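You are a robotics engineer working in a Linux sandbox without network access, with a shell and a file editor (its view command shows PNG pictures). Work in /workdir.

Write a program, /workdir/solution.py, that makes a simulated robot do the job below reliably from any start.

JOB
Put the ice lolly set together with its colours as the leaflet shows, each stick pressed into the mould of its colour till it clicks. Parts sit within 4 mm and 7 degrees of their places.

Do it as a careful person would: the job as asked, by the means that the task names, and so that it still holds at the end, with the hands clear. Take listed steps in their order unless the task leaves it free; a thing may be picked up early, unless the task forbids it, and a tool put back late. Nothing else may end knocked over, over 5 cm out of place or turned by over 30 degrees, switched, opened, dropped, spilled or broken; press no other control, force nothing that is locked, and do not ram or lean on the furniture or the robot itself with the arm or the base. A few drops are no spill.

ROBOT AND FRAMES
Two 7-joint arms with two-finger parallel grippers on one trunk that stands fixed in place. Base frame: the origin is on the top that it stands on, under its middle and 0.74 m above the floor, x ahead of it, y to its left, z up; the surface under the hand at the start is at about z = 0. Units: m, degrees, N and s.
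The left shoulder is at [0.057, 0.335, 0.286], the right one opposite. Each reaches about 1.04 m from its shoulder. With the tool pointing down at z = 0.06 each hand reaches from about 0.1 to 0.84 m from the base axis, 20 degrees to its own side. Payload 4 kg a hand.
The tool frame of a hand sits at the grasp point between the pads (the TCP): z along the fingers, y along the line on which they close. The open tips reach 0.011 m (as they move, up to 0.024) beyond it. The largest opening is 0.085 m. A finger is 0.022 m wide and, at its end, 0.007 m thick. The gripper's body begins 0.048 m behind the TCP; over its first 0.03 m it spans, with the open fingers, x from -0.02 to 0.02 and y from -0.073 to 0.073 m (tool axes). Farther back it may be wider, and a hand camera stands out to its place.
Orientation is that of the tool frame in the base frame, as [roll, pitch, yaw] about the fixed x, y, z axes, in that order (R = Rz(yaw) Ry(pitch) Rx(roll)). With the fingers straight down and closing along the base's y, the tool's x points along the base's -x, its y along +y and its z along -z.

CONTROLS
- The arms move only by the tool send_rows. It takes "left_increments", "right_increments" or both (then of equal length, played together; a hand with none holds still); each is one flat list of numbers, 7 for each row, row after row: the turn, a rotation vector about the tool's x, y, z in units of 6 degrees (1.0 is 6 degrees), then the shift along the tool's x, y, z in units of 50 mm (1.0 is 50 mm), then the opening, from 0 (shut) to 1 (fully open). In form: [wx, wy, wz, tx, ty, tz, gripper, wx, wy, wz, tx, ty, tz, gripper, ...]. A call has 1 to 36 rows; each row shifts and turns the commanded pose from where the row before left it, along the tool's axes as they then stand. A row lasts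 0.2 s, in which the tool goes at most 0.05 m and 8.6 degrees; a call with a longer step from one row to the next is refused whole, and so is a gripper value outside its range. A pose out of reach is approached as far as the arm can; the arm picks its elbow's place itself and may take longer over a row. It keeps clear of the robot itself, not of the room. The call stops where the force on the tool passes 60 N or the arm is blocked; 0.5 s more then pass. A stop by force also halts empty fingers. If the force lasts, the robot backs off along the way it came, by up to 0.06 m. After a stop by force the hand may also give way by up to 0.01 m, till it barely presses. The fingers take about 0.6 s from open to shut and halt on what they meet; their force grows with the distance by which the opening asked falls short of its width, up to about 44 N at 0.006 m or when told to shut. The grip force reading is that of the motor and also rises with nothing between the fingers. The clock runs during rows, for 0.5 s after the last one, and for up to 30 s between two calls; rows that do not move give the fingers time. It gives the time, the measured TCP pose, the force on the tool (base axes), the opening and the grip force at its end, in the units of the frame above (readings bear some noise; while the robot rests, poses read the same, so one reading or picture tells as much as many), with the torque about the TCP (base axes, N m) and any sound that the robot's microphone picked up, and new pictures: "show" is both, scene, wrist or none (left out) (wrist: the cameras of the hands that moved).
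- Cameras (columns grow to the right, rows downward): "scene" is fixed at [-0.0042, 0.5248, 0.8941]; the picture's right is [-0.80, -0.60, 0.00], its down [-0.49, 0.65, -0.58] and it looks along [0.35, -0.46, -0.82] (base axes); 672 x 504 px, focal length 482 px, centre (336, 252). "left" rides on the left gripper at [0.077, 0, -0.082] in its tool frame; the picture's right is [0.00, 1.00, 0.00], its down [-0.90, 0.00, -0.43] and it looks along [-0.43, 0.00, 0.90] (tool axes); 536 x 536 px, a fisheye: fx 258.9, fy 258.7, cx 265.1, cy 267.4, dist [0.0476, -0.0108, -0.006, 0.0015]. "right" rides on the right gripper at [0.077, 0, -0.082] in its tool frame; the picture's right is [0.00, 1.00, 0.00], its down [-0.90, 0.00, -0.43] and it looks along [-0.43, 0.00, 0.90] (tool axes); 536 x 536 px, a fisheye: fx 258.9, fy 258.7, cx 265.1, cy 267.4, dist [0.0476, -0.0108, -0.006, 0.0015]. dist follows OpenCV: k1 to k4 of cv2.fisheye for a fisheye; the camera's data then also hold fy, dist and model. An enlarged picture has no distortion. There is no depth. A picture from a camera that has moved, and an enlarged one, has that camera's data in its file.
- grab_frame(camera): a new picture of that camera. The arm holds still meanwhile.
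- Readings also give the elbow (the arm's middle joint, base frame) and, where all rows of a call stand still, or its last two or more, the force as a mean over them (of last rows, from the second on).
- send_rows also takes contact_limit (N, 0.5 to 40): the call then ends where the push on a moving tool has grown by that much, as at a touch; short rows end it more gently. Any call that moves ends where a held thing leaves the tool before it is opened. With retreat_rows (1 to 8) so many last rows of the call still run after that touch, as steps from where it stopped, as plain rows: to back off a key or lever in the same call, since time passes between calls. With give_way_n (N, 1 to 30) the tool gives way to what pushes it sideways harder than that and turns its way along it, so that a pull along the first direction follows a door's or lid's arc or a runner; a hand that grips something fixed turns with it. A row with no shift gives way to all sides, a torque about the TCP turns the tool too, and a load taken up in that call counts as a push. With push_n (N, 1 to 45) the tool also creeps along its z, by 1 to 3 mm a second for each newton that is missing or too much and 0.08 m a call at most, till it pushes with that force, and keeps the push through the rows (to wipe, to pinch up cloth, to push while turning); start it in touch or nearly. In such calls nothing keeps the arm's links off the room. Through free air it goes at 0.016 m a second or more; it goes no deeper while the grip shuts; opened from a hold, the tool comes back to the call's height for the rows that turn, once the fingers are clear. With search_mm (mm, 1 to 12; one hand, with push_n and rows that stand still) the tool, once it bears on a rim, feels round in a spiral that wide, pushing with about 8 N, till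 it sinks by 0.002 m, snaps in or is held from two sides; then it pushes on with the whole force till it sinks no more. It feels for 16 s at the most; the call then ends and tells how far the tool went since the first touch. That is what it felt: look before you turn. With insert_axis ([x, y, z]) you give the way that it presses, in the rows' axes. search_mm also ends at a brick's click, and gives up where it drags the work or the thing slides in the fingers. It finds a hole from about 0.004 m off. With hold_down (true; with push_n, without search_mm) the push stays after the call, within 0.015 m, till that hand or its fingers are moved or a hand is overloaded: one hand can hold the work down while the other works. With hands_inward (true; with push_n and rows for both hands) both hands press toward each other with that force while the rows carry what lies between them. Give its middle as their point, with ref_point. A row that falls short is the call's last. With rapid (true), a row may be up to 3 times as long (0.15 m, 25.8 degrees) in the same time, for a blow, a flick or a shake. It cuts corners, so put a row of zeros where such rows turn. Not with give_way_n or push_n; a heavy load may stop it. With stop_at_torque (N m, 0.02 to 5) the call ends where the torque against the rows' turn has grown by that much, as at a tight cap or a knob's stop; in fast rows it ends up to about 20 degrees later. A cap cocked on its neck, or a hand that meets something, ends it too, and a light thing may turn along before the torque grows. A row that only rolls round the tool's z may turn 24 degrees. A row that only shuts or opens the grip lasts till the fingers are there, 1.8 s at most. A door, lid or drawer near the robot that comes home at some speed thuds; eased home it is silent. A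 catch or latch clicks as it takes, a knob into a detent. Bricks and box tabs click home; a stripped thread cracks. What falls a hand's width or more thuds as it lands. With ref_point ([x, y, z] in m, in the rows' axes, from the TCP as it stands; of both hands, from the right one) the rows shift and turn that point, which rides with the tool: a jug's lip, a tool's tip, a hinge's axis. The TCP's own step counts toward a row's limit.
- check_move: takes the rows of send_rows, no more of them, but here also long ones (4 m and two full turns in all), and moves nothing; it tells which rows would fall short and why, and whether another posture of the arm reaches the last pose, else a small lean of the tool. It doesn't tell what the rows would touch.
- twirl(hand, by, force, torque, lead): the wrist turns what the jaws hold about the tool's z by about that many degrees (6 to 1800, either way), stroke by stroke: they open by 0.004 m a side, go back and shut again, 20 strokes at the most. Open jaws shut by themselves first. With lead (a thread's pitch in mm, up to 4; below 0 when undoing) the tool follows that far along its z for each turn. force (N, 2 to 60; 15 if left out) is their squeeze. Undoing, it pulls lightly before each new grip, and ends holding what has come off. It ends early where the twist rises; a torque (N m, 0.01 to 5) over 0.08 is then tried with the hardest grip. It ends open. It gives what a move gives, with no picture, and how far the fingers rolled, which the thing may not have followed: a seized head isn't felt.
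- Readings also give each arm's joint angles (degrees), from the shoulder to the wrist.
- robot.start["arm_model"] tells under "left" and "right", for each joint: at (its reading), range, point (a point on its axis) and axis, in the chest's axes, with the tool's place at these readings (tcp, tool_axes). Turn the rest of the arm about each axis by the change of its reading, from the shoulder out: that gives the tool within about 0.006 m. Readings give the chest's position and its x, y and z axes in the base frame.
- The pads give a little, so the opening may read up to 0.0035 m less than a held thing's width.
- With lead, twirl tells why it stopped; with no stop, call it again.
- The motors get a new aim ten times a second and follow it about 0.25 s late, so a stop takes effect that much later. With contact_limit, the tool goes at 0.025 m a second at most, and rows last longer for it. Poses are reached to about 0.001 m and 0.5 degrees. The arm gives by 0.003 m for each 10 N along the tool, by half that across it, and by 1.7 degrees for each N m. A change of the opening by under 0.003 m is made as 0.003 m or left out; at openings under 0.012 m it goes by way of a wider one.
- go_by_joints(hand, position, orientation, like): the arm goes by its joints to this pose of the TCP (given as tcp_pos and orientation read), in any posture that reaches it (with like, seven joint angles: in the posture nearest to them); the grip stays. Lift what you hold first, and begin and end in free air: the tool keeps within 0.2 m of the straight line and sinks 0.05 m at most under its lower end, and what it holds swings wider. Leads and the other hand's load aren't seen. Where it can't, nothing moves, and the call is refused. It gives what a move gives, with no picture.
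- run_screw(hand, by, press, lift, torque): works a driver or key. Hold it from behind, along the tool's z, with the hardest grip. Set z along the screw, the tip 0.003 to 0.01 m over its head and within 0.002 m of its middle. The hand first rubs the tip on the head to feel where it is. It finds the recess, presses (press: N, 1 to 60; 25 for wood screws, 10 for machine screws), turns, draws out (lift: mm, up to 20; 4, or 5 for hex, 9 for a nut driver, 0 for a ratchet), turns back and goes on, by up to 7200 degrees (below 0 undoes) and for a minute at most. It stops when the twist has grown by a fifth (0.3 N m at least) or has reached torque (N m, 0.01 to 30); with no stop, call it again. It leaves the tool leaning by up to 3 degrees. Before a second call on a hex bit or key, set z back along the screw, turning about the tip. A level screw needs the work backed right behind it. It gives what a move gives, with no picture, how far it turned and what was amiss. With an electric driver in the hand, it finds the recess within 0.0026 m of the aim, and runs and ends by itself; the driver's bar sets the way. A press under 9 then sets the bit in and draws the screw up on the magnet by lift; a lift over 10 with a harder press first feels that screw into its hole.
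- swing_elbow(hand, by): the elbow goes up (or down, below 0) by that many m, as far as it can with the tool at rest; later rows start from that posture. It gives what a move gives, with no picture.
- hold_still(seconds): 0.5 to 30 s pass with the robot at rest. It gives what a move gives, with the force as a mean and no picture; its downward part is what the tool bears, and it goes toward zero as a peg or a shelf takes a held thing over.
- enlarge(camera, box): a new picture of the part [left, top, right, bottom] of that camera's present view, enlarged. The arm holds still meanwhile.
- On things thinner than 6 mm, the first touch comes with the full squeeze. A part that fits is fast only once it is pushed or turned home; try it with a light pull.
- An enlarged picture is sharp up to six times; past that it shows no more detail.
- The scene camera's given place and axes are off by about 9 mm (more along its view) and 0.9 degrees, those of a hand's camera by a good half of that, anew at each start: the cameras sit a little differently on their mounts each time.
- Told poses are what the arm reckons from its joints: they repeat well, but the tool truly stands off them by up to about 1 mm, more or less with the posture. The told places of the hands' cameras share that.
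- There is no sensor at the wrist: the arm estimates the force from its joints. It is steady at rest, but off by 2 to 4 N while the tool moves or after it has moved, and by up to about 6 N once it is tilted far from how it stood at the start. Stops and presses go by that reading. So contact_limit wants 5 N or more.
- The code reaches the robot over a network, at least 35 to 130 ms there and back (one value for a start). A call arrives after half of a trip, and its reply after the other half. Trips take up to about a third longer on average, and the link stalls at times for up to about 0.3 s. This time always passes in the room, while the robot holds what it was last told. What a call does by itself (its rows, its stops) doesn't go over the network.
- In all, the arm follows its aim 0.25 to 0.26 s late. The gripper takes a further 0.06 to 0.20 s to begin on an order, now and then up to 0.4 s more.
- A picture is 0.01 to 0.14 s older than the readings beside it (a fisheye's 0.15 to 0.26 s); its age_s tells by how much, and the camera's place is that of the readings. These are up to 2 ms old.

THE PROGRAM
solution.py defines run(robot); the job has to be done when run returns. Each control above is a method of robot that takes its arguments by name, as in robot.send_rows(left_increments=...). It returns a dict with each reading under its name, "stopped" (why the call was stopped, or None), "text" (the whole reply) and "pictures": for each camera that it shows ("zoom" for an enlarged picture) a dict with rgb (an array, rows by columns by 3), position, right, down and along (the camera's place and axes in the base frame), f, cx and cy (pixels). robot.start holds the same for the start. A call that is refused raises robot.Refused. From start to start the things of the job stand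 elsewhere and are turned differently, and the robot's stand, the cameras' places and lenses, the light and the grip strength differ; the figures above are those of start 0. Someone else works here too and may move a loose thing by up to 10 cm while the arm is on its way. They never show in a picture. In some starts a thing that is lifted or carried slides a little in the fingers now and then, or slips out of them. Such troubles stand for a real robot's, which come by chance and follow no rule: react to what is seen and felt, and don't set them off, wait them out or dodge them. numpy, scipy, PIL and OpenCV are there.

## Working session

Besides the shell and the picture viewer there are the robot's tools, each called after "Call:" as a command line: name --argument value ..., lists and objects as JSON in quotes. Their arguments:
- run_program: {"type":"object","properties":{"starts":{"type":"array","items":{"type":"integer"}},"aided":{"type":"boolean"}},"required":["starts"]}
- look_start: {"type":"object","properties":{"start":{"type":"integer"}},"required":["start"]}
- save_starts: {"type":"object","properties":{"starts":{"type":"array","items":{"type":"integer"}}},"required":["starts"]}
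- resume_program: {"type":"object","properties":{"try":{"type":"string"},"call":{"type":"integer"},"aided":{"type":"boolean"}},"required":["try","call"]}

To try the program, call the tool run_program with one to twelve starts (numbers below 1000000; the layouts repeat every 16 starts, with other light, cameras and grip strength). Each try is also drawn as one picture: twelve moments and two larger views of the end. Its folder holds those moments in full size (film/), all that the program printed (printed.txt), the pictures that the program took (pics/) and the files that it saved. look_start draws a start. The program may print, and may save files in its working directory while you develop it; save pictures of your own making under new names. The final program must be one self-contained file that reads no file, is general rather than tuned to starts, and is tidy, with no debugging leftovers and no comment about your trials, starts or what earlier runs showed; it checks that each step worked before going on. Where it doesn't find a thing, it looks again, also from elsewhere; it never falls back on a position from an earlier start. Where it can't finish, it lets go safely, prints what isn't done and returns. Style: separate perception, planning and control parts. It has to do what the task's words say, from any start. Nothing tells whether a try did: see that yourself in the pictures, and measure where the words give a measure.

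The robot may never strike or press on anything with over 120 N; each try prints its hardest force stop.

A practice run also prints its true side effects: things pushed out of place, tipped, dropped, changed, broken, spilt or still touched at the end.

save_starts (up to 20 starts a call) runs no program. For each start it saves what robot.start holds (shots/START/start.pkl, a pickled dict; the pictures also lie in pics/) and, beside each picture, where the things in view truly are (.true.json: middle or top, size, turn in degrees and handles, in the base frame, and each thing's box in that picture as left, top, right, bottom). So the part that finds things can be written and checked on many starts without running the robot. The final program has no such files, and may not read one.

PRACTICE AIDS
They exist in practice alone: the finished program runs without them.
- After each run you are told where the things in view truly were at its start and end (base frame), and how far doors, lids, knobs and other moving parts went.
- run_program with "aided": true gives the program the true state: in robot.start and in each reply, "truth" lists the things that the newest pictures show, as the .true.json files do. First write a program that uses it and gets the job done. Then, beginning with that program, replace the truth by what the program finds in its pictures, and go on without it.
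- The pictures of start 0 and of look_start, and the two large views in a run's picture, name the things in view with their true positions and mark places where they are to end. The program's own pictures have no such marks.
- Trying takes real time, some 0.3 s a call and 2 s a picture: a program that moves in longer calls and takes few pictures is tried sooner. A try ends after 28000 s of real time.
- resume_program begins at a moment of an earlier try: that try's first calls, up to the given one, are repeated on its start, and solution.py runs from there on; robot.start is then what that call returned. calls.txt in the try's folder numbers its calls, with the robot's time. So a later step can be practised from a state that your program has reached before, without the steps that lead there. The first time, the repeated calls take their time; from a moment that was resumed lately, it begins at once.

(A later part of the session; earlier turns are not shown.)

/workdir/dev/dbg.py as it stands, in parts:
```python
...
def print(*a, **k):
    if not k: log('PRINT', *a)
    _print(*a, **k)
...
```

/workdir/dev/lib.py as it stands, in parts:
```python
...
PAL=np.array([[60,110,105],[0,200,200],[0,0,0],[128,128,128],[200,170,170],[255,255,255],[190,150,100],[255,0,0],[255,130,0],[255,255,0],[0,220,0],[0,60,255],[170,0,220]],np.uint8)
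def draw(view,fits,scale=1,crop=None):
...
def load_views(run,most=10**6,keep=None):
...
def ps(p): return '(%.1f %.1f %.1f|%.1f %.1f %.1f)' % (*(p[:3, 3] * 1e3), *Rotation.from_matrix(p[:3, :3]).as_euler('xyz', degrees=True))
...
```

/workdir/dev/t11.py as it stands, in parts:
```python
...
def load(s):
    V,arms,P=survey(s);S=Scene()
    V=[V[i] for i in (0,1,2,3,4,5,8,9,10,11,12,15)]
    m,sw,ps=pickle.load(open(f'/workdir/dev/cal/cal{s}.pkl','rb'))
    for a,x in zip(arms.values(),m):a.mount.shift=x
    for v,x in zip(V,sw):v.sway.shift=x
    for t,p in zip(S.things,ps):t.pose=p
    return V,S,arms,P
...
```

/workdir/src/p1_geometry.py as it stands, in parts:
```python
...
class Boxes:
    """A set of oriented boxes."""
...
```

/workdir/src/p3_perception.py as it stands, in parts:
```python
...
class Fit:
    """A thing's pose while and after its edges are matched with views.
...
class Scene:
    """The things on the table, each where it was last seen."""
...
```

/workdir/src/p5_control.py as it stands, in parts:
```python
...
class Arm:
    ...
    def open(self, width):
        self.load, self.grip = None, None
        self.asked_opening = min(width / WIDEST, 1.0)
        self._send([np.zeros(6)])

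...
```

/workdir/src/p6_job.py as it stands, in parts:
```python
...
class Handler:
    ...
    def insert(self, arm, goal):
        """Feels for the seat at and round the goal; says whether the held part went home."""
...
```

```bash
cd /workdir; cat src/p2_models.py; cat dev/lib.py; cat /tmp/lv2.py /tmp/t37.py
```

```text
# ======================================================================================
# Models of the parts and of the robot
# ======================================================================================

# Where a part can be pinched: the middle of the pads, the line on which they close, the width
# there, how far the finger tips may pass that middle, how much less it is liked, and by which
# angles the pads may stand askew.
Pinch = namedtuple('Pinch', 'point axis width depths penalty skews', defaults=[(0,)])
X_AXIS, Y_AXIS, Z_AXIS = np.eye(3)


def ring(size_x, size_y, radius, z, x=0.0, y=0.0):
    """The outline of a level rounded rectangle, anticlockwise."""
    angles = np.radians(np.add.outer([0, 90, 180, 270], [0, 30, 60, 90]))
    sides = np.array([[1, 1], [-1, 1], [-1, -1], [1, -1]])
    centres = sides * [size_x / 2 - radius, size_y / 2 - radius] + [x, y]
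    flat = centres[:, None] + radius * np.stack([np.cos(angles), np.sin(angles)], axis=-1)
    return np.column_stack([flat.reshape(-1, 2), np.full(16, z)])


def slab(size_x, size_y, radius, bottom, top, x=0.0, y=0.0):
    return np.vstack([ring(size_x, size_y, radius, z, x, y) for z in (bottom, top)])


def bevelled(size_x, size_y, radius, bottom, top, x=0.0, bevel=.0005):
    """A slab with its upper and lower edges taken off."""
    return np.vstack([slab(size_x, size_y, radius, bottom + bevel, top - bevel, x),
                      slab(size_x - 2 * bevel, size_y - 2 * bevel, radius - bevel, bottom, top, x)])


def bounding(hulls):
    return sum((box(*np.column_stack([hull.min(0), hull.max(0)])) for hull in hulls), Boxes())


def grating(size_x, size_y, top, hole_x, hole_y, radius, pitch_x, pitch_y):
    """The boxes of a plate with two rows of three holes, and the rims of those holes."""
    xs, ys = (-pitch_x, 0, pitch_x), (-pitch_y, pitch_y)

    def bars(size, hole, middles):
        return np.reshape([-size / 2, *np.add.outer(middles, (-hole / 2, hole / 2)).ravel(), size / 2], (-1, 2))

    boxes = ([box(bar, (-size_y / 2, size_y / 2), (0, top)) for bar in bars(size_x, hole_x, xs)]
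             + [box((-size_x / 2, size_x / 2), bar, (0, top)) for bar in bars(size_y, hole_y, ys)])
    return sum(boxes, Boxes()), [ring(hole_x, hole_y, radius, top, x, y) for x in xs for y in ys]


class Kind:
    """The shape of a part: convex hulls, the rims of its openings, and how it can lie."""

    def __init__(self, name, hulls, core, cell, *, boxes=None, rims=(), rim_depth=0.0, creases=(),
                 lips=(), rests=(np.eye(4),), pinches=(), backing=Boxes()):
        self.name, self.hulls, self.rims, self.pinches = name, hulls, rims, pinches
        self.core, self.cell, self.rim_depth, self.creases = np.array(core), cell, rim_depth, creases
        self.lips, self.small = lips, cell < .005
        self.solid = boxes or bounding(hulls)
        self.boxes = self.solid + backing
        self.points = np.vstack(hulls)
        self.radius = length(self.points - self.core).max()
        self.flip = moved(z=self.points[:, 2].min() + self.points[:, 2].max()) @ turned('x', 180)
        leans = [turned(axis, angle) for axis in 'xy' for angle in (40, 140) if self.small]
        self.attitudes = [moved(z=-apply(turn, self.points)[:, 2].min()) @ turn for turn in (*rests, *leans)]
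        self.rests = self.attitudes[:len(rests)]

    def at_rest(self, pose):
        """The way of lying on the table that a pose is close to, or None."""
        for rest in (rest @ twin for rest in self.rests for twin in (np.eye(4), HALF_TURN)):
            lying = turned('z', heading(pose @ inverse(rest))) @ rest
            offset = apply(pose, self.core) - apply(lying, self.core)
            if angle_between(pose[2, :3], rest[2, :3]) < 7 and abs(offset[2]) < .0045:
                return moved(*offset[:2]) @ lying
        return None


END_X, PEG_Y, FLOOR_Z, END_HEIGHT, RACK_Z = 0.112, 0.03, 0.005, 0.045, 0.0507
MOULD_X, MOULD_Y, MOULD_HEIGHT = 0.066, 0.033, 0.08

BASE_HALF = (box((-.131, .131), (.061, .064), (0, .01)) + box((.128, .131), (-.064, .064), (0, .01))
             + box((END_X - .0116, END_X + .0116), (-.0486, .0486), (0, .015)))
BASE = Kind(
    'base', [slab(.262, .128, .007, 0, .010)]
    + [bevelled(.0232, .0972, .001, FLOOR_Z, .015, x) for x in (-END_X, END_X)], (0, 0, .005), .008,
    boxes=box((-.131, .131), (-.064, .064), (0, FLOOR_Z)) + BASE_HALF + BASE_HALF.placed(HALF_TURN),
    rims=[ring(.0172, .0912, .0003, .015, x) for x in (-END_X, END_X)])

END = Kind(
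    'end', [bevelled(.016, .09, .001, 0, END_HEIGHT)]
    + [np.vstack([slab(.008, .008, .004, END_HEIGHT, .053, 0, y),
                  ring(.0055, .0055, .00275, .056, 0, y)]) for y in (-PEG_Y, PEG_Y)],
    (0, 0, .03), .004, rests=[np.eye(4), turned('y', 90), turned('x', 90)],
    creases=[ring(.0155, .0895, .001, END_HEIGHT - .0003)],
    pinches=[Pinch((0, 0, .033), X_AXIS, .016, [.011], 0)]
    + [Pinch((0, y, .033), X_AXIS, .016, [.011], 1.5) for y in (-.03, .03)]
    + [Pinch((0, y, .0225), Z_AXIS, END_HEIGHT, [.005], 1) for y in (-.011, .011)])

RACK_PLATE, RACK_WINDOWS = grating(.246, .112, .005, .045, .025, .006, MOULD_X, MOULD_Y)
RACK = Kind(
    'rack', [slab(.246, .112, .006, 0, .005), slab(.07, .012, .002, .005, .0265)], (0, 0, .004), .006,
    boxes=RACK_PLATE + box((-.035, .035), (-.006, .006), (0, .027)), rims=RACK_WINDOWS, rim_depth=.005,
    pinches=[Pinch((0, 0, .018), Y_AXIS, .012, [.010], 0)])

MOULD = Kind(
    'mould', [np.vstack([ring(.028, .008, .001, 0), ring(.0352, .0152, .0045, .0015),
                         ring(.0385, .0185, .006, .005), ring(.046, .026, .007, MOULD_HEIGHT)])],
    (0, 0, .06), .004, rims=[ring(.042, .022, .005, MOULD_HEIGHT)], lips=[ring(.044, .024, .006, MOULD_HEIGHT)],
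    creases=[ring(.0457, .0257, .007, MOULD_HEIGHT - .0002)],
    boxes=box((-.023, .023), (-.013, .013), (.04, .08)) + box((-.021, .021), (-.011, .011), (0, .04)),
    rests=[np.eye(4), turned('x', 87), turned('y', 87), turned('x', 180)],
    pinches=[Pinch((0, 0, .069), Y_AXIS, .0255, [.008], 0),
             Pinch((0, 0, .069), X_AXIS, .0455, [.008], .5),
             Pinch((0, 0, .018), Y_AXIS, .021, [.008], 1),
             Pinch((0, 0, .018), X_AXIS, .041, [.007], 1)])

STICK = Kind(
    'stick', [np.vstack([slab(.026, .012, .0037, .004, .0335), ring(.022, .008, .002, .036)]),
              slab(.05, .03, .007, 0, .004), slab(.039, .019, .006, -.005, .001),
              slab(.011, .004, .001, -.056, 0)], (0, 0, .012), .004,
    rests=[turned('x', 106), turned('x', 77), turned('y', 110), turned('y', 71), np.eye(4),
           turned('x', 180)],
    pinches=[Pinch((0, 0, .020), Y_AXIS, .012, [.012], 0),
             Pinch((0, 0, .022), X_AXIS, .026, [.010], 2),
             Pinch((0, 0, -.036), X_AXIS, .011, [.009, .005], 0, (0, -14, 14, -24, 24)),
             Pinch((0, 0, -.048), X_AXIS, .011, [.009, .005], 1, (0, -14, 14, -24, 24)),
             Pinch((0, 0, -.036), Y_AXIS, .004, [.009, .005], 1),
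             Pinch((0, 0, -.003), X_AXIS, .05, [.008], 3)]
    + [Pinch((x, 0, -.0005), Z_AXIS, .009, [.007, .003], 4, (0, -14, 14)) for x in (-.027, .027)])

BLOCK_BODY, BLOCK_HOLES = grating(.212, .108, .062, .04, .02, .003, .072, .029)
BLOCK = Kind('draining block', [slab(.212, .108, .004, 0, .062)], (0, 0, .05), .008,
             boxes=BLOCK_BODY, rims=BLOCK_HOLES)

# The leaflet's frame: at the middle of its lower edge, x to the reader's right, y away from them.
# It is a tent card with its back to the wall.
LEAFLET_WIDTH, LEAFLET_LENGTH, LEAFLET_LEAN = 0.42, 0.30, turned('x', -29.5)
LEAFLET_FACE = box((-LEAFLET_WIDTH / 2, LEAFLET_WIDTH / 2), (0, .002), (0, LEAFLET_LENGTH))
LEAFLET = Kind(
    'leaflet', LEAFLET_FACE.placed(LEAFLET_LEAN).corners(), apply(LEAFLET_LEAN, (0, 0, .04)), .016,
    boxes=LEAFLET_FACE.placed(LEAFLET_LEAN),
    backing=box((-.2, .2), (0, .07), (0, LEAFLET_LENGTH)).placed(LEAFLET_LEAN)
    + box((-.2, .2), (.08, .17), (0, .14)) + box((-2, 2), (.21, 1), (0, 2)))
# The middles of the six colour patches in its picture from above: back row first, from the left.
KEY_PATCHES = apply(LEAFLET_LEAN, [(x, 0, up) for up in (.0635, .028) for x in (.066, .1015, .137)])

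# The arms' columns and the mast between them.
STAND = (box((.01, .11), (.28, .38), (0, .33)) + box((.01, .11), (-.38, -.28), (0, .33))
         + sum((box((-x, x), (-y, y), (0, .07)) for x, y in ((.05, .026), (.04, .04), (.026, .05))), Boxes())
         + box((-.12, .072), (-.028, .028), (.06, .097))
         + box((-.022, .022), (-.022, .022), (0, 1.2)).placed(moved(0, 0, .09) @ turned('y', -13)))
CAMERA_PLACE = np.array([0.077, 0.0, -0.082])
WIDEST = 0.085


def finger_reach(width):
    """How far the finger tips stand beyond the TCP at an opening."""
    return math.sqrt(.05715 ** 2 - (width / 2 - .0049) ** 2) - .0329


def gripper(width):
    """The hand with its cameras, in the tool frame."""
    tip, half = finger_reach(width), width / 2
    finger = (box((-.011, .011), (half, half + .007), (tip - .038, tip))
              + box((-.011, .011), (half + .005, half + .013), (tip - .038, tip - .006))
              + box((-.016, .016), (half, half + .033), (tip - .058, tip - .038))
              + box((-.019, .019), (.01, .062 + .14 * width), (-.1, tip - .056)))
    return (finger + finger.placed(HALF_TURN) + box((-.02, .02), (-.042, .042), (-.1, -.048))
            + box((-.043, .043), (-.043, .043), (-.17, -.1))
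            + box((.04, .1), (-.016, .016), (-.118, -.08))
            + box((-.056, -.03), (-.02, .02), (-.12, -.083))
            + box((0, .082), (-.046, .046), (-.168, -.14)))


class Thing:
    """A thing in the room. Its pose is None until it is found; its seat is relative to the base."""

    def __init__(self, kind, colour, name=None):
        self.kind, self.colour, self.name = kind, colour, name or f'{colour} {kind.name}'
        self.pose, self.lost = None, True
        self.seat, self.seated, self.has_been_seated = np.eye(4), False, False

    @property
    def core(self):
        return apply(self.pose, self.kind.core)

    @property
    def top(self):
        return 0.0 if self.pose is None else apply(self.pose, self.kind.points)[:, 2].max()

    def boxes(self):
        return Boxes() if self.pose is None else self.kind.boxes.placed(self.pose)


def boxes_of(things):
    return sum((thing.boxes() for thing in things), Boxes())


class Trouble(Exception):
    """A step that did not work out."""


class Barred(Trouble):
    """An arm has no clear way to a stop."""


class Misfit(Trouble):
    """A part did not go into its seat as it was held."""


class Dropped(Trouble):
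    """A part fell, and may have upset others."""


class Missing(Trouble):
    """A search for a thing was in vain."""
import glob,pickle,json,sys,time
sys.path.insert(0,'/workdir/dev')
from mont import mont
for f in sorted(glob.glob('/workdir/src/p*.py')): exec(compile(open(f).read(),f,'exec'))
def tool(r,h):
    T=moved(*r[h+'_tcp_pos']);T[:3,:3]=Rotation.from_euler('xyz',r[h+'_orientation'],degrees=True).as_matrix();return T
PAL=np.array([[60,110,105],[0,200,200],[0,0,0],[128,128,128],[200,170,170],[255,255,255],[190,150,100],[255,0,0],[255,130,0],[255,255,0],[0,220,0],[0,60,255],[170,0,220]],np.uint8)
def draw(view,fits,scale=1,crop=None):
    im=cv2.resize(np.clip(view.image,0,255).astype(np.uint8),None,fx=scale,fy=scale,interpolation=cv2.INTER_CUBIC)
    for f in fits:
        p,w,_=outline(view,f.thing.kind,f.pose,3)
        if not len(p): continue
        hid=view.hidden(p,f.others)
        for q,h in zip(view.pixels(p),hid):
            if view.framing(q): cv2.circle(im,tuple(int(z) for z in ((q+.5)*scale-.5)*16),10+2*scale,(0,255,255) if h else (255,0,255),-1,cv2.LINE_AA,4)
    return im
KINDS={'base':BASE,'end':END,'rack':RACK,'mould':MOULD,'stick':STICK}
CENTRE={'base':.0075,'end':.028,'rack':.0135,'mould':.04,'stick':-.010}
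def true_pose(t):
    k=t['name'].split()[-1]
    return moved(*t['centre'])@turned('z',t['yaw'])@turned('x',t['tilt'])@moved(z=-CENTRE[k])
def truths(s):
    out={}
    for c in ('scene','left','right'):
        for t in json.load(open(f'/workdir/shots/{s%16}/pics/000_{c}.true.json'))['things']: out[(t['name'],tuple(t['centre']))]=t
    return list(out.values())
def survey(s):
    S=pickle.load(open(glob.glob(f'/workdir/runs/0[01][09]_start{s}/survey.pkl')[0],'rb'))
    start=pickle.load(open(f'/workdir/shots/{s}/start.pkl','rb'))
    R=dict(start);arms={h:Arm(None,h,R) for h in ('left','right')};P=Planner(start,arms,[]);V=[]
    for d in S:
        R.update(d['R']);h=d['hand']
        v=View(d['pic'],arms[h].mount,STAND+gripper(arms[h].width).placed(arms[h].pose)+P.arm_boxes(OTHER[h]));v.tag=d['tag'];v.hand=h;v.pic=d['pic'];V.append(v)
    return V,arms,P
def true_things(s):
    out=[]
    for t in truths(s):
        w=t['name'].split();k=KINDS[w[-1]];th=Thing(k,{'base':'white','rack':'white','end':'grey'}.get(w[-1],w[0]));th.pose=true_pose(t);th.truth=t;out.append(th)
    return out
def err(a,b,kind):
    c=moved(z=CENTRE[kind.name])
    return min((difference(a@c,b@r@c) for r in (np.eye(4),HALF_TURN)),key=lambda d:d[1])

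def load_views(run,most=10**6,keep=None):
    out=[None];f=open(f'/workdir/runs/{run}/views.pkl','rb');mounts={}
    while len(out)<=most:
        try:d=pickle.load(f)
        except EOFError:break
        if keep and not keep(len(out),d): out.append(None);continue
        v=View.__new__(View);v.told,v.focus,v.centre,v.distortion=d['told'],d['focus'],d['centre'],d['distortion']
        v.mount=mounts.setdefault(d['hand'],Slack(.006,.6));v.mount.shift=d['mount'];v.sway=Slack(.001,.15);v.blockers=Boxes(*d['blockers'])
        v.image=cv2.imdecode(d['image'],1).astype(np.float32);v.gains=d.get('gains',None)
        if v.gains is None:v.gains=balance(v.image)
        v.labels=labelled(v.image*v.gains);v.grain=math.sqrt(max(v.focus[0]/FISHEYE_FOCUS,1.0));v.d=d;v.enlarged_for=None;v.no=len(out);v.hand=d['hand'];v.tool=d['tool'];out.append(v)
    return out
def scene_at(v):
    sc=Scene()
    for t in sc.things:t.pose,t.seated=v.d['things'][t.name];t.lost=t.pose is None
    sc.named={t.name:t for t in sc.things}
    return sc
def ps(p): return '(%.1f %.1f %.1f|%.1f %.1f %.1f)' % (*(p[:3, 3] * 1e3), *Rotation.from_matrix(p[:3, :3]).as_euler('xyz', degrees=True))
U=np.array([1e3,1e3,1e3,57.3,57.3,57.3]);U7=np.append(U,1)
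np.set_printoptions(precision=1,suppress=True,linewidth=200)
def recal(V,n0=13):
    sc=scene_at(V[n0]);S=V[1:13]
    for k in range(2):
        fits=[Fit(t,levelled(t.pose),S,sc.others(t)) for t in sc.landmarks[-3:]]
        adjust(fits,(6,4,3,2,2),[*{v.mount for v in S},*(v.sway for v in S)])
        for f in fits:f.thing.pose=f.pose
def planner_at(v,lay):
    start=pickle.load(open(f'/workdir/shots/{lay%16}/start.pkl','rb'));S=scene_at(v);R=dict(start);arms={h:Arm(None,h,R) for h in SIDE};P=Planner(start,arms,S.things)
    def put(h,pose,j): R[h+'_tcp_pos']=pose[:3,3];R[h+'_orientation']=Rotation.from_matrix(pose[:3,:3]).as_euler('xyz',degrees=True);R[h+'_joint angles']=j
    ld=v.d['load'] and S.named[v.d['load']]
    if ld: keep,ld.pose=ld.pose,None
    P.choose_parking(60);P.put=put
    for h,j in v.d['joints'].items(): put(h,v.tool if h==v.hand else P.linkages[h].forward(j[None])[2][0],j)
    R[v.hand+'_gripper_width']=v.d['width']
    if ld: arms[v.hand].hold(ld,keep)
    return S,P
import sys;sys.path.insert(0,'/workdir/dev')
from lib import *
V=load_views(sys.argv[1],max(map(int,sys.argv[2:])));ims=[]
for n in map(int,sys.argv[2:]):
    v=V[n];sc=scene_at(v);t=sc.leaflet
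    f=Fit(t,t.pose,[v],sc.others(t))
    im=draw(v,[f],1);cv2.putText(im,str(n),(5,25),0,.8,(255,255,0),2);ims.append(cv2.resize(im,(400,400),interpolation=cv2.INTER_AREA))
while len(ims)%4: ims.append(np.zeros_like(ims[0]))
cv2.imwrite('/tmp/m.png',np.vstack([np.hstack(ims[i:i+4]) for i in range(0,len(ims),4)])[...,::-1])
import sys;sys.path.insert(0,'/workdir/dev')
from lib import *
def cases():
    for s in range(16):
        yield f's{s}',s,lambda s=s:[v for v in survey(s)[0]][:12]
    for d in sorted(glob.glob('/workdir/runs/018_*')+glob.glob('/workdir/runs/019_*')+glob.glob('/workdir/runs/02*')):
        r=d.split('/')[-1]
        def get(r=r):
            V=load_views(r,12)[1:13]
            for v in V: v.mount.shift=np.zeros(6)
            return V
        yield r,int(r.split('start')[1])%16,get
for k,(n,s,get) in enumerate(cases()):
    if k%2!=int(sys.argv[1]) or len(sys.argv)>2 and not n.startswith(sys.argv[2]): continue
    V=get();S=Scene();t0=time.time();S.find_landmarks(V);T=pickle.load(open(f'/workdir/dev/cal/cal{s}.pkl','rb'))[2]
    o=[]
    for t,p in zip(S.things[:4],T): o.append('%s %s'%(t.name[:4],'LOST' if t.lost else '%.0f/%.2f'%(1e3*length((t.pose-p)[:3,3]),S.fitted(t,t.pose,V,RESTING,(3,2)).quality)))
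    print(n,*o,'%.0fs'%(time.time()-t0),flush=True)
```

```bash
cd /workdir; ls runs/025_start48 | head -30; head -80 runs/025_start48/log.txt | cut -c1-200
```

```text
calls.txt
film
film.png
log.txt
pics
printed.txt
solution.py
v011.jpg
v012.jpg
v013.jpg
v014.jpg
v015.jpg
v016.jpg
v017.jpg
v018.jpg
v019.jpg
v020.jpg
v021.jpg
v022.jpg
v023.jpg
v024.jpg
v025.jpg
v026.jpg
v027.jpg
v028.jpg
v029.jpg
v030.jpg
v031.jpg
v032.jpg
v033.jpg
   67    best leaflet v12 q0.41 f0.38 n530 (850.8 98.1 1.1|-0.1 -0.2 55.9) shift [ 0.2 10.6 -0.  -0.  -0.  -1.4 -0.1] 9.4s
   67   calibrated [array([ 1.1,  4.9,  0.1,  0.3, -0.1, -0.5]), array([ 2.4,  0. ,  2.3, -0.2, -0.4,  0.4])]
   67    best draining block v12 q0.60 f0.47 n2194 (471.4 -205.1 0.6|-0.0 0.0 89.8) shift [-0.6  2.9  0.6 -0.  -0.  -0.6  0.2] 15.6s
   67   calibrated [array([-0.6,  2. ,  5.4,  0. , -0.2, -0.4]), array([ 3.1, -5.5, -0.1,  0.1,  0.3, -0.1])]
   67    best rack v12 q0.99 f1.00 n2378 (319.3 -217.9 0.9|0.0 -0.0 87.8) shift [-2.7 -1.9  0.9  0.   0.   1.1 -0.1] 0.7s
   67   calibrated [array([-0.4,  1.3,  6.1, -0. , -0.2, -0.4]), array([ 3.5, -5.5,  0.8,  0.2,  0.3, -0.1])]
   67    best base v12 q0.89 f0.88 n2195 (321.8 125.6 -0.2|-0.0 0.1 74.8) shift [ 1.8 -2.4 -0.2 -0.1  0.   1.9  0.2] 0.7s
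   67   calibrated [array([ 0.1,  1.8,  6. ,  0. , -0.3, -0.3]), array([ 3.2, -5.3,  0.5,  0.2,  0.3, -0.1])]
   67    best leaflet v12 q0.41 f0.33 n722 (775.8 18.1 1.2|-0.1 -0.0 82.3) shift [-1.3  7.9 -0.  -0.   0.   4.8 -0.2] 11.8s
   67   calibrated [array([-1.7, -0.1,  9.2, -0. , -0.1, -0.2]), array([ 6. , -4.4,  1.8,  0.3,  0.1, -0.2])]
   67    best draining block v12 q0.97 f0.97 n2244 (469.2 -205.7 -2.0|-0.0 0.0 89.7) shift [-2.8  2.3 -2.  -0.  -0.  -0.7 -0.1] 0.9s
   67   calibrated [array([-0.5,  2. ,  5.4,  0. , -0.2, -0.4]), array([ 3.1, -5.3, -0.1,  0.2,  0.4, -0.1])]
   67    best rack v12 q0.99 f1.00 n2377 (319.3 -218.0 0.9|0.0 -0.0 87.8) shift [-2.7 -2.   0.9  0.   0.   1.1 -0.1] 0.8s
   67   calibrated [array([-0.4,  1.3,  6.1, -0. , -0.2, -0.4]), array([ 3.5, -5.6,  0.8,  0.2,  0.3, -0.1])]
   67    best base v12 q0.89 f0.88 n2195 (321.8 125.6 -0.2|-0.0 0.1 74.8) shift [ 1.8 -2.3 -0.2 -0.1  0.   1.9  0.2] 0.7s
   67   calibrated [array([ 0.1,  1.8,  6. ,  0. , -0.3, -0.3]), array([ 3.2, -5.2,  0.5,  0.2,  0.3, -0.1])]
   67    best leaflet v12 q0.41 f0.32 n723 (775.0 18.4 1.0|-0.1 0.1 82.4) shift [-1.5 -7.4 -0.  -0.  -0.   3.1 -0.1] 12.0s
   67   calibrated [array([-1.7, -0.1,  9.2, -0. , -0.1, -0.2]), array([ 6. , -4.3,  1.8,  0.4,  0.1, -0.2])]
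   67    best base v12 q0.88 f0.80 n2196 (322.0 125.3 -0.9|-0.1 0.0 74.7) shift [ 2.  -2.7 -0.9 -0.1 -0.   1.9  0. ] 0.6s
   67   calibrated [array([ 0.1,  1.8,  6. ,  0. , -0.3, -0.3]), array([ 3.2, -5.3,  0.5,  0.2,  0.3, -0.1])]
   67 LOCATE leaflet
   67    best leaflet v12 q0.45 f0.27 n401 (880.6 265.3 1.2|0.1 -0.0 94.6) shift [-22.7  17.9   0.   -0.    0.   21.1   0.2] 11.5s
   67  look_at [861.  263.7  36. ]
  103    best leaflet v14 q0.32 f0.35 n1056 (724.1 33.7 1.1|0.1 -0.0 80.7) shift [-3.3  1.   0.1 -0.   0.1 -2.   0.2] 14.9s
  103  look_at [704.7  36.9  35.9]
  124    best leaflet v16 q0.24 f0.21 n1650 (257.8 -296.3 1.4|0.3 0.1 -93.2) shift [ 18.5 -31.3   0.1  -0.   -0.1  10.1   0. ] 16.7s
  124  look_at [ 277.3 -297.5   36.3]
  153    best leaflet v18 q0.25 f0.23 n982 (909.3 91.8 1.3|0.0 -0.1 169.9) shift [-3.7 -0.7 -0.  -0.   0.1  5.1  0.2] 21.4s
  153  look_at [905.9  72.4  36.1]
  186    best leaflet v20 q0.13 f0.21 n2442 (464.9 105.1 1.1|-0.2 0.0 173.2) shift [ 13.6 -15.6   0.    0.   -0.   -1.1  -0.2] 23.1s
  186  look_at [-20. 340.   0.]
  229    best leaflet v22 q0.14 f0.23 n2290 (279.6 36.5 1.1|0.7 -0.1 -94.8) shift [-8.6 -2.2  0.3 -0.  -0.1  6.7 -0.2] 24.4s
  229  look_at [ -20. -340.    0.]
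  276    best leaflet v24 q0.14 f0.21 n2469 (463.8 101.9 0.8|-0.2 0.1 173.4) shift [11.2  2.3  0.  -0.  -0.  -1.3 -0. ] 25.7s
  276  look_at [ 840. -560.    0.]
  315    best leaflet v26 q0.14 f0.21 n2469 (463.8 101.9 0.8|-0.2 0.1 173.4) shift [11.2  2.3  0.  -0.  -0.  -1.3 -0. ] 27.8s
  315  look_at [ 20. 600.   0.]
  358    best leaflet v28 q0.14 f0.22 n2340 (466.7 108.3 1.4|-0.1 -0.0 172.1) shift [ 15.  -12.4   0.2  -0.1   0.   -2.2  -0.1] 28.0s
  358  look_at [740. 700.   0.]
  394    best leaflet v30 q0.14 f0.22 n2340 (466.7 108.3 1.4|-0.1 -0.0 172.1) shift [ 15.  -12.4   0.2  -0.1   0.   -2.2  -0.1] 31.9s
  394  look_at [  40. -480.    0.]
  436    best leaflet v32 q0.15 f0.26 n2490 (456.3 77.9 1.1|-0.0 0.1 -170.9) shift [ 6.5 -3.9  0.1 -0.  -0.1  3.2  0.1] 30.0s
  436  look_at [460. 700.   0.]
  482    best leaflet v34 q0.14 f0.22 n2458 (489.6 124.1 0.8|-0.3 0.2 176.0) shift [-1.   0.5 -0.2  0.1 -0.1  1.5  0.1] 28.8s
  482  look_at [ 680. -460.    0.]
  525    best leaflet v36 q0.24 f0.25 n1729 (737.7 -2.5 1.5|0.2 -0.0 116.9) shift [  3.5 -13.5  -0.   -0.1   0.    1.    0.1] 25.7s
  525  look_at [720.2 -11.4  36.4]
  557    best leaflet v38 q0.15 f0.19 n2312 (269.8 41.5 0.5|0.6 -0.1 -91.9) shift [  0.5 -11.5  -0.1  -0.   -0.3   0.1  -0.5] 29.3s
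  557  look_at [220. 380.   0.]
  598 PRINT Giving up: the leaflet is nowhere to be seen.
  604 PRINT Not done: base, rack, red mould, orange mould, yellow mould, green mould, blue mould, purple mould, red stick, orange stick, yellow stick, green stick, blue stick, purple stick, first end,
  604 END real 1587 cpu 419
```

```bash
cd /workdir; sed -n 285,385p src/p3_perception.py; cat > /tmp/a1.py <<'E'
import sys;sys.path.insert(0,'/workdir/dev')
from lib import *
V=load_views('025_start48',12)[1:13]
T=pickle.load(open(f'/workdir/dev/cal/cal0.pkl','rb'))[2]
print(ps(T[0]))
sc=Scene();ims=[];ls=[]
for v in V:
    f=Fit(sc.leaflet,T[0],[v],Boxes())
    im=draw(v,[f],1);cv2.putText(im,str(v.no),(5,25),0,.8,(255,255,0),2);ims.append(cv2.resize(im,(400,400),interpolation=cv2.INTER_AREA))
    ls.append(cv2.resize(PAL[v.labels],(400,400),interpolation=cv2.INTER_NEAREST)); print(v.no,v.gains)
cv2.imwrite('/tmp/m.png',np.vstack([np.hstack(ims[i:i+4]) for i in range(0,len(ims),4)])[...,::-1])
cv2.imwrite('/tmp/m2.png',np.vstack([np.hstack(ls[i:i+4]) for i in range(0,len(ims),4)])[...,::-1])
E
python /tmp/a1.py
```

```text
    merit *= np.where(creases[:, None], 1.1 + outside, 1 + np.clip(inside - outside, 0, 2))
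    merit *= (here >= before) & (here >= after) & (here > 3 + 1.5 * minimum_filter1d(slope, 11)[:, 3:-3])
    merit *= np.exp(-.5 * (steps[4:-4] / (.7 * reach)) ** 2)
    best = np.arange(len(pixels)), merit.argmax(1)
    bend = np.minimum(before[best] - 2 * here[best] + after[best], -1e-6)
    offsets = steps[4:-4][best[1]] + .25 * np.clip((before[best] - after[best]) / bend, -2, 2)
    return np.where(merit[best] > 0, offsets, np.nan)


# How far a part may be from where it is expected: along and about the axes of the fit's pivot.
RESTING = np.array([.03, .03, .0003, *np.radians([.1, .1, 20])])
LOOSE = np.array([.03, .03, .01, *np.radians([10, 10, 20])])
SEATED = np.array([.002, .002, .001, *np.radians([1, 1, 2])])
PINCHED = np.array([.003, .001, .003, *np.radians([2, 5, 1])])
ASKEW = np.array([.003, .001, .003, *np.radians([10, 5, 2])])
OFFERED = np.array([.003, .003, .003, *np.radians([3, 3, 3])])
# Other starts for a poor match: along and across the thing in units of its radius, and turned.
SHAKES = [(0, 0, 0), *itertools.product((0, -.12, .12, -.24, .24), (0, -.06, .06), (-10, 10))]
# How a held part may have moved: its swing between the pads, its rocking on them, and its slide.
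SMALL_SLIPS = [*itertools.product((0, -7, 7), [0], (0, -.005, .005, .01)), (0, -3, 0), (0, 3, 0)]
LARGE_SLIPS = [*itertools.product((-15, 15, -25, 25, -45, 45, -70, 70), [0], (-.004, .006))]


class Fit:
    """A thing's pose while and after its edges are matched with views.

    The last number of its shift is by how many pixels blur makes the thing look swollen.
    """

    def __init__(self, thing, pose, views, others, spread=RESTING, pivot=None):
        self.thing, self.others, self.spread = thing, others, np.append(spread, .3)
        self.views = [view for view in views if view.enlarged_for is not thing] or views
        self.pivot = moved(*apply(pose, thing.kind.core)) if pivot is None else pivot
        self.from_pivot = inverse(self.pivot) @ pose
        self.shift = np.zeros(7)
        self.misses, self.leverage = np.zeros(0), np.zeros((0, 7))

    @property
    def pose(self):
        return self.pivot @ twist(self.shift[:6]) @ self.from_pivot

    def match(self, view, reach):
        """The offsets to the view's edges, and how they change with the thing and the camera."""
        points, ways, creases = outline(view, self.thing.kind, self.pose, max(3.0, reach / 2) * view.grain)
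        shown = view.framing(view.pixels(points), 6) & ~view.hidden(points, self.others)
        shown &= angle_between(points - view.pose[:3, 3], view.pose[:3, 2]) < 60
        points, ways, creases = points[shown], ways[shown], creases[shown]
        if not len(points):
            return np.zeros(0), np.zeros((0, 7)), np.zeros((0, 6))
        pixels = view.pixels(points)
        gradients = (view.pixels(points[:, None] + 1e-5 * np.eye(3)) - pixels[:, None]) / 1e-5
        normals = unit(np.einsum('ni,nij->nj', ways, gradients))[:, ::-1] * [1, -1]
        pull = np.einsum('nij,nj->ni', gradients, normals)
        offsets = edge_offsets(view, self.thing.colour, pixels, normals, creases, reach * view.grain)

        def leverage(frame):
            return np.hstack([pull @ frame[:3, :3], np.cross(points - frame[:3, 3], pull) @ frame[:3, :3]])

        by_thing = np.column_stack([leverage(self.pivot @ moved(*self.shift[:3])), ~creases])
        return ((offsets - self.shift[6] * ~creases) / view.grain, by_thing / view.grain,
                -leverage(view.pose) / view.grain)

    @property
    def firmness(self):
        """The share of edges that match, among those that hold the pose in its weakest direction."""
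        weights = np.abs(self.leverage[:, :6])
        return ((np.abs(self.misses) < 1.2) @ weights / (weights.sum(0) + 1e-9)).min()

    def body_labels(self):
        """For points throughout the thing and for each view, the label there; 'dark' if hidden."""
        kind = self.thing.kind
        inner = apply(self.pose, np.vstack([probes(kind, 0)[0] @ kind.rests[0][:3, :3] + kind.core, *kind.lips]))
        return np.concatenate([np.where(view.hidden(inner, self.others), DARK, view.labels_at(inner))
                               for view in self.views])

    @property
    def shown(self):
        return np.mean(self.body_labels != DARK)

    def quality(self):
        """From 0 to 1: the share of edges that match times the share of the body in its colour."""
        labels, colour = self.body_labels[self.body_labels != DARK], self.thing.colour
        commonest = COLOURS[np.bincount(labels, minlength=len(LABELS))[-len(COLOURS):].argmax()]
        if len(labels) < 10 or colour in COLOURS and colour != commonest:
            return 0.0
        alike = likeness(colour)[labels]
        share = min(np.mean(alike > 0), 2 * np.mean(alike > 1.5 * FAINT))
        return np.sum(np.abs(self.misses) < 1.2) / (len(self.misses) + 20) * share

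    def merit(self):
        """The quality, less a little where the thing was free to lean."""
        return self.quality - .06 * (self.spread[2] > SEATED[2])


def adjust(fits, reaches=(10, 6, 4, 3, 2), slacks=()):
    """Moves the fits, and the given slacks of the cameras with them, until the edges match."""
    free = [*fits, *slacks]
    spread = np.concatenate([item.spread for item in free])
    for reach in reaches:
(641.8 27.8 1.7|-0.1 0.1 -88.1)
1 [0.9 0.9 0.9]
2 [0.9 0.9 0.9]
3 [1.  0.9 0.9]
4 [1. 1. 1.]
5 [0.9 0.9 0.9]
6 [0.9 0.9 0.9]
7 [0.9 0.9 0.9]
8 [1.1 1.  1. ]
9 [1.1 1.1 1.1]
10 [1.  1.  0.9]
11 [1. 1. 1.]
12 [0.9 0.9 0.8]
```

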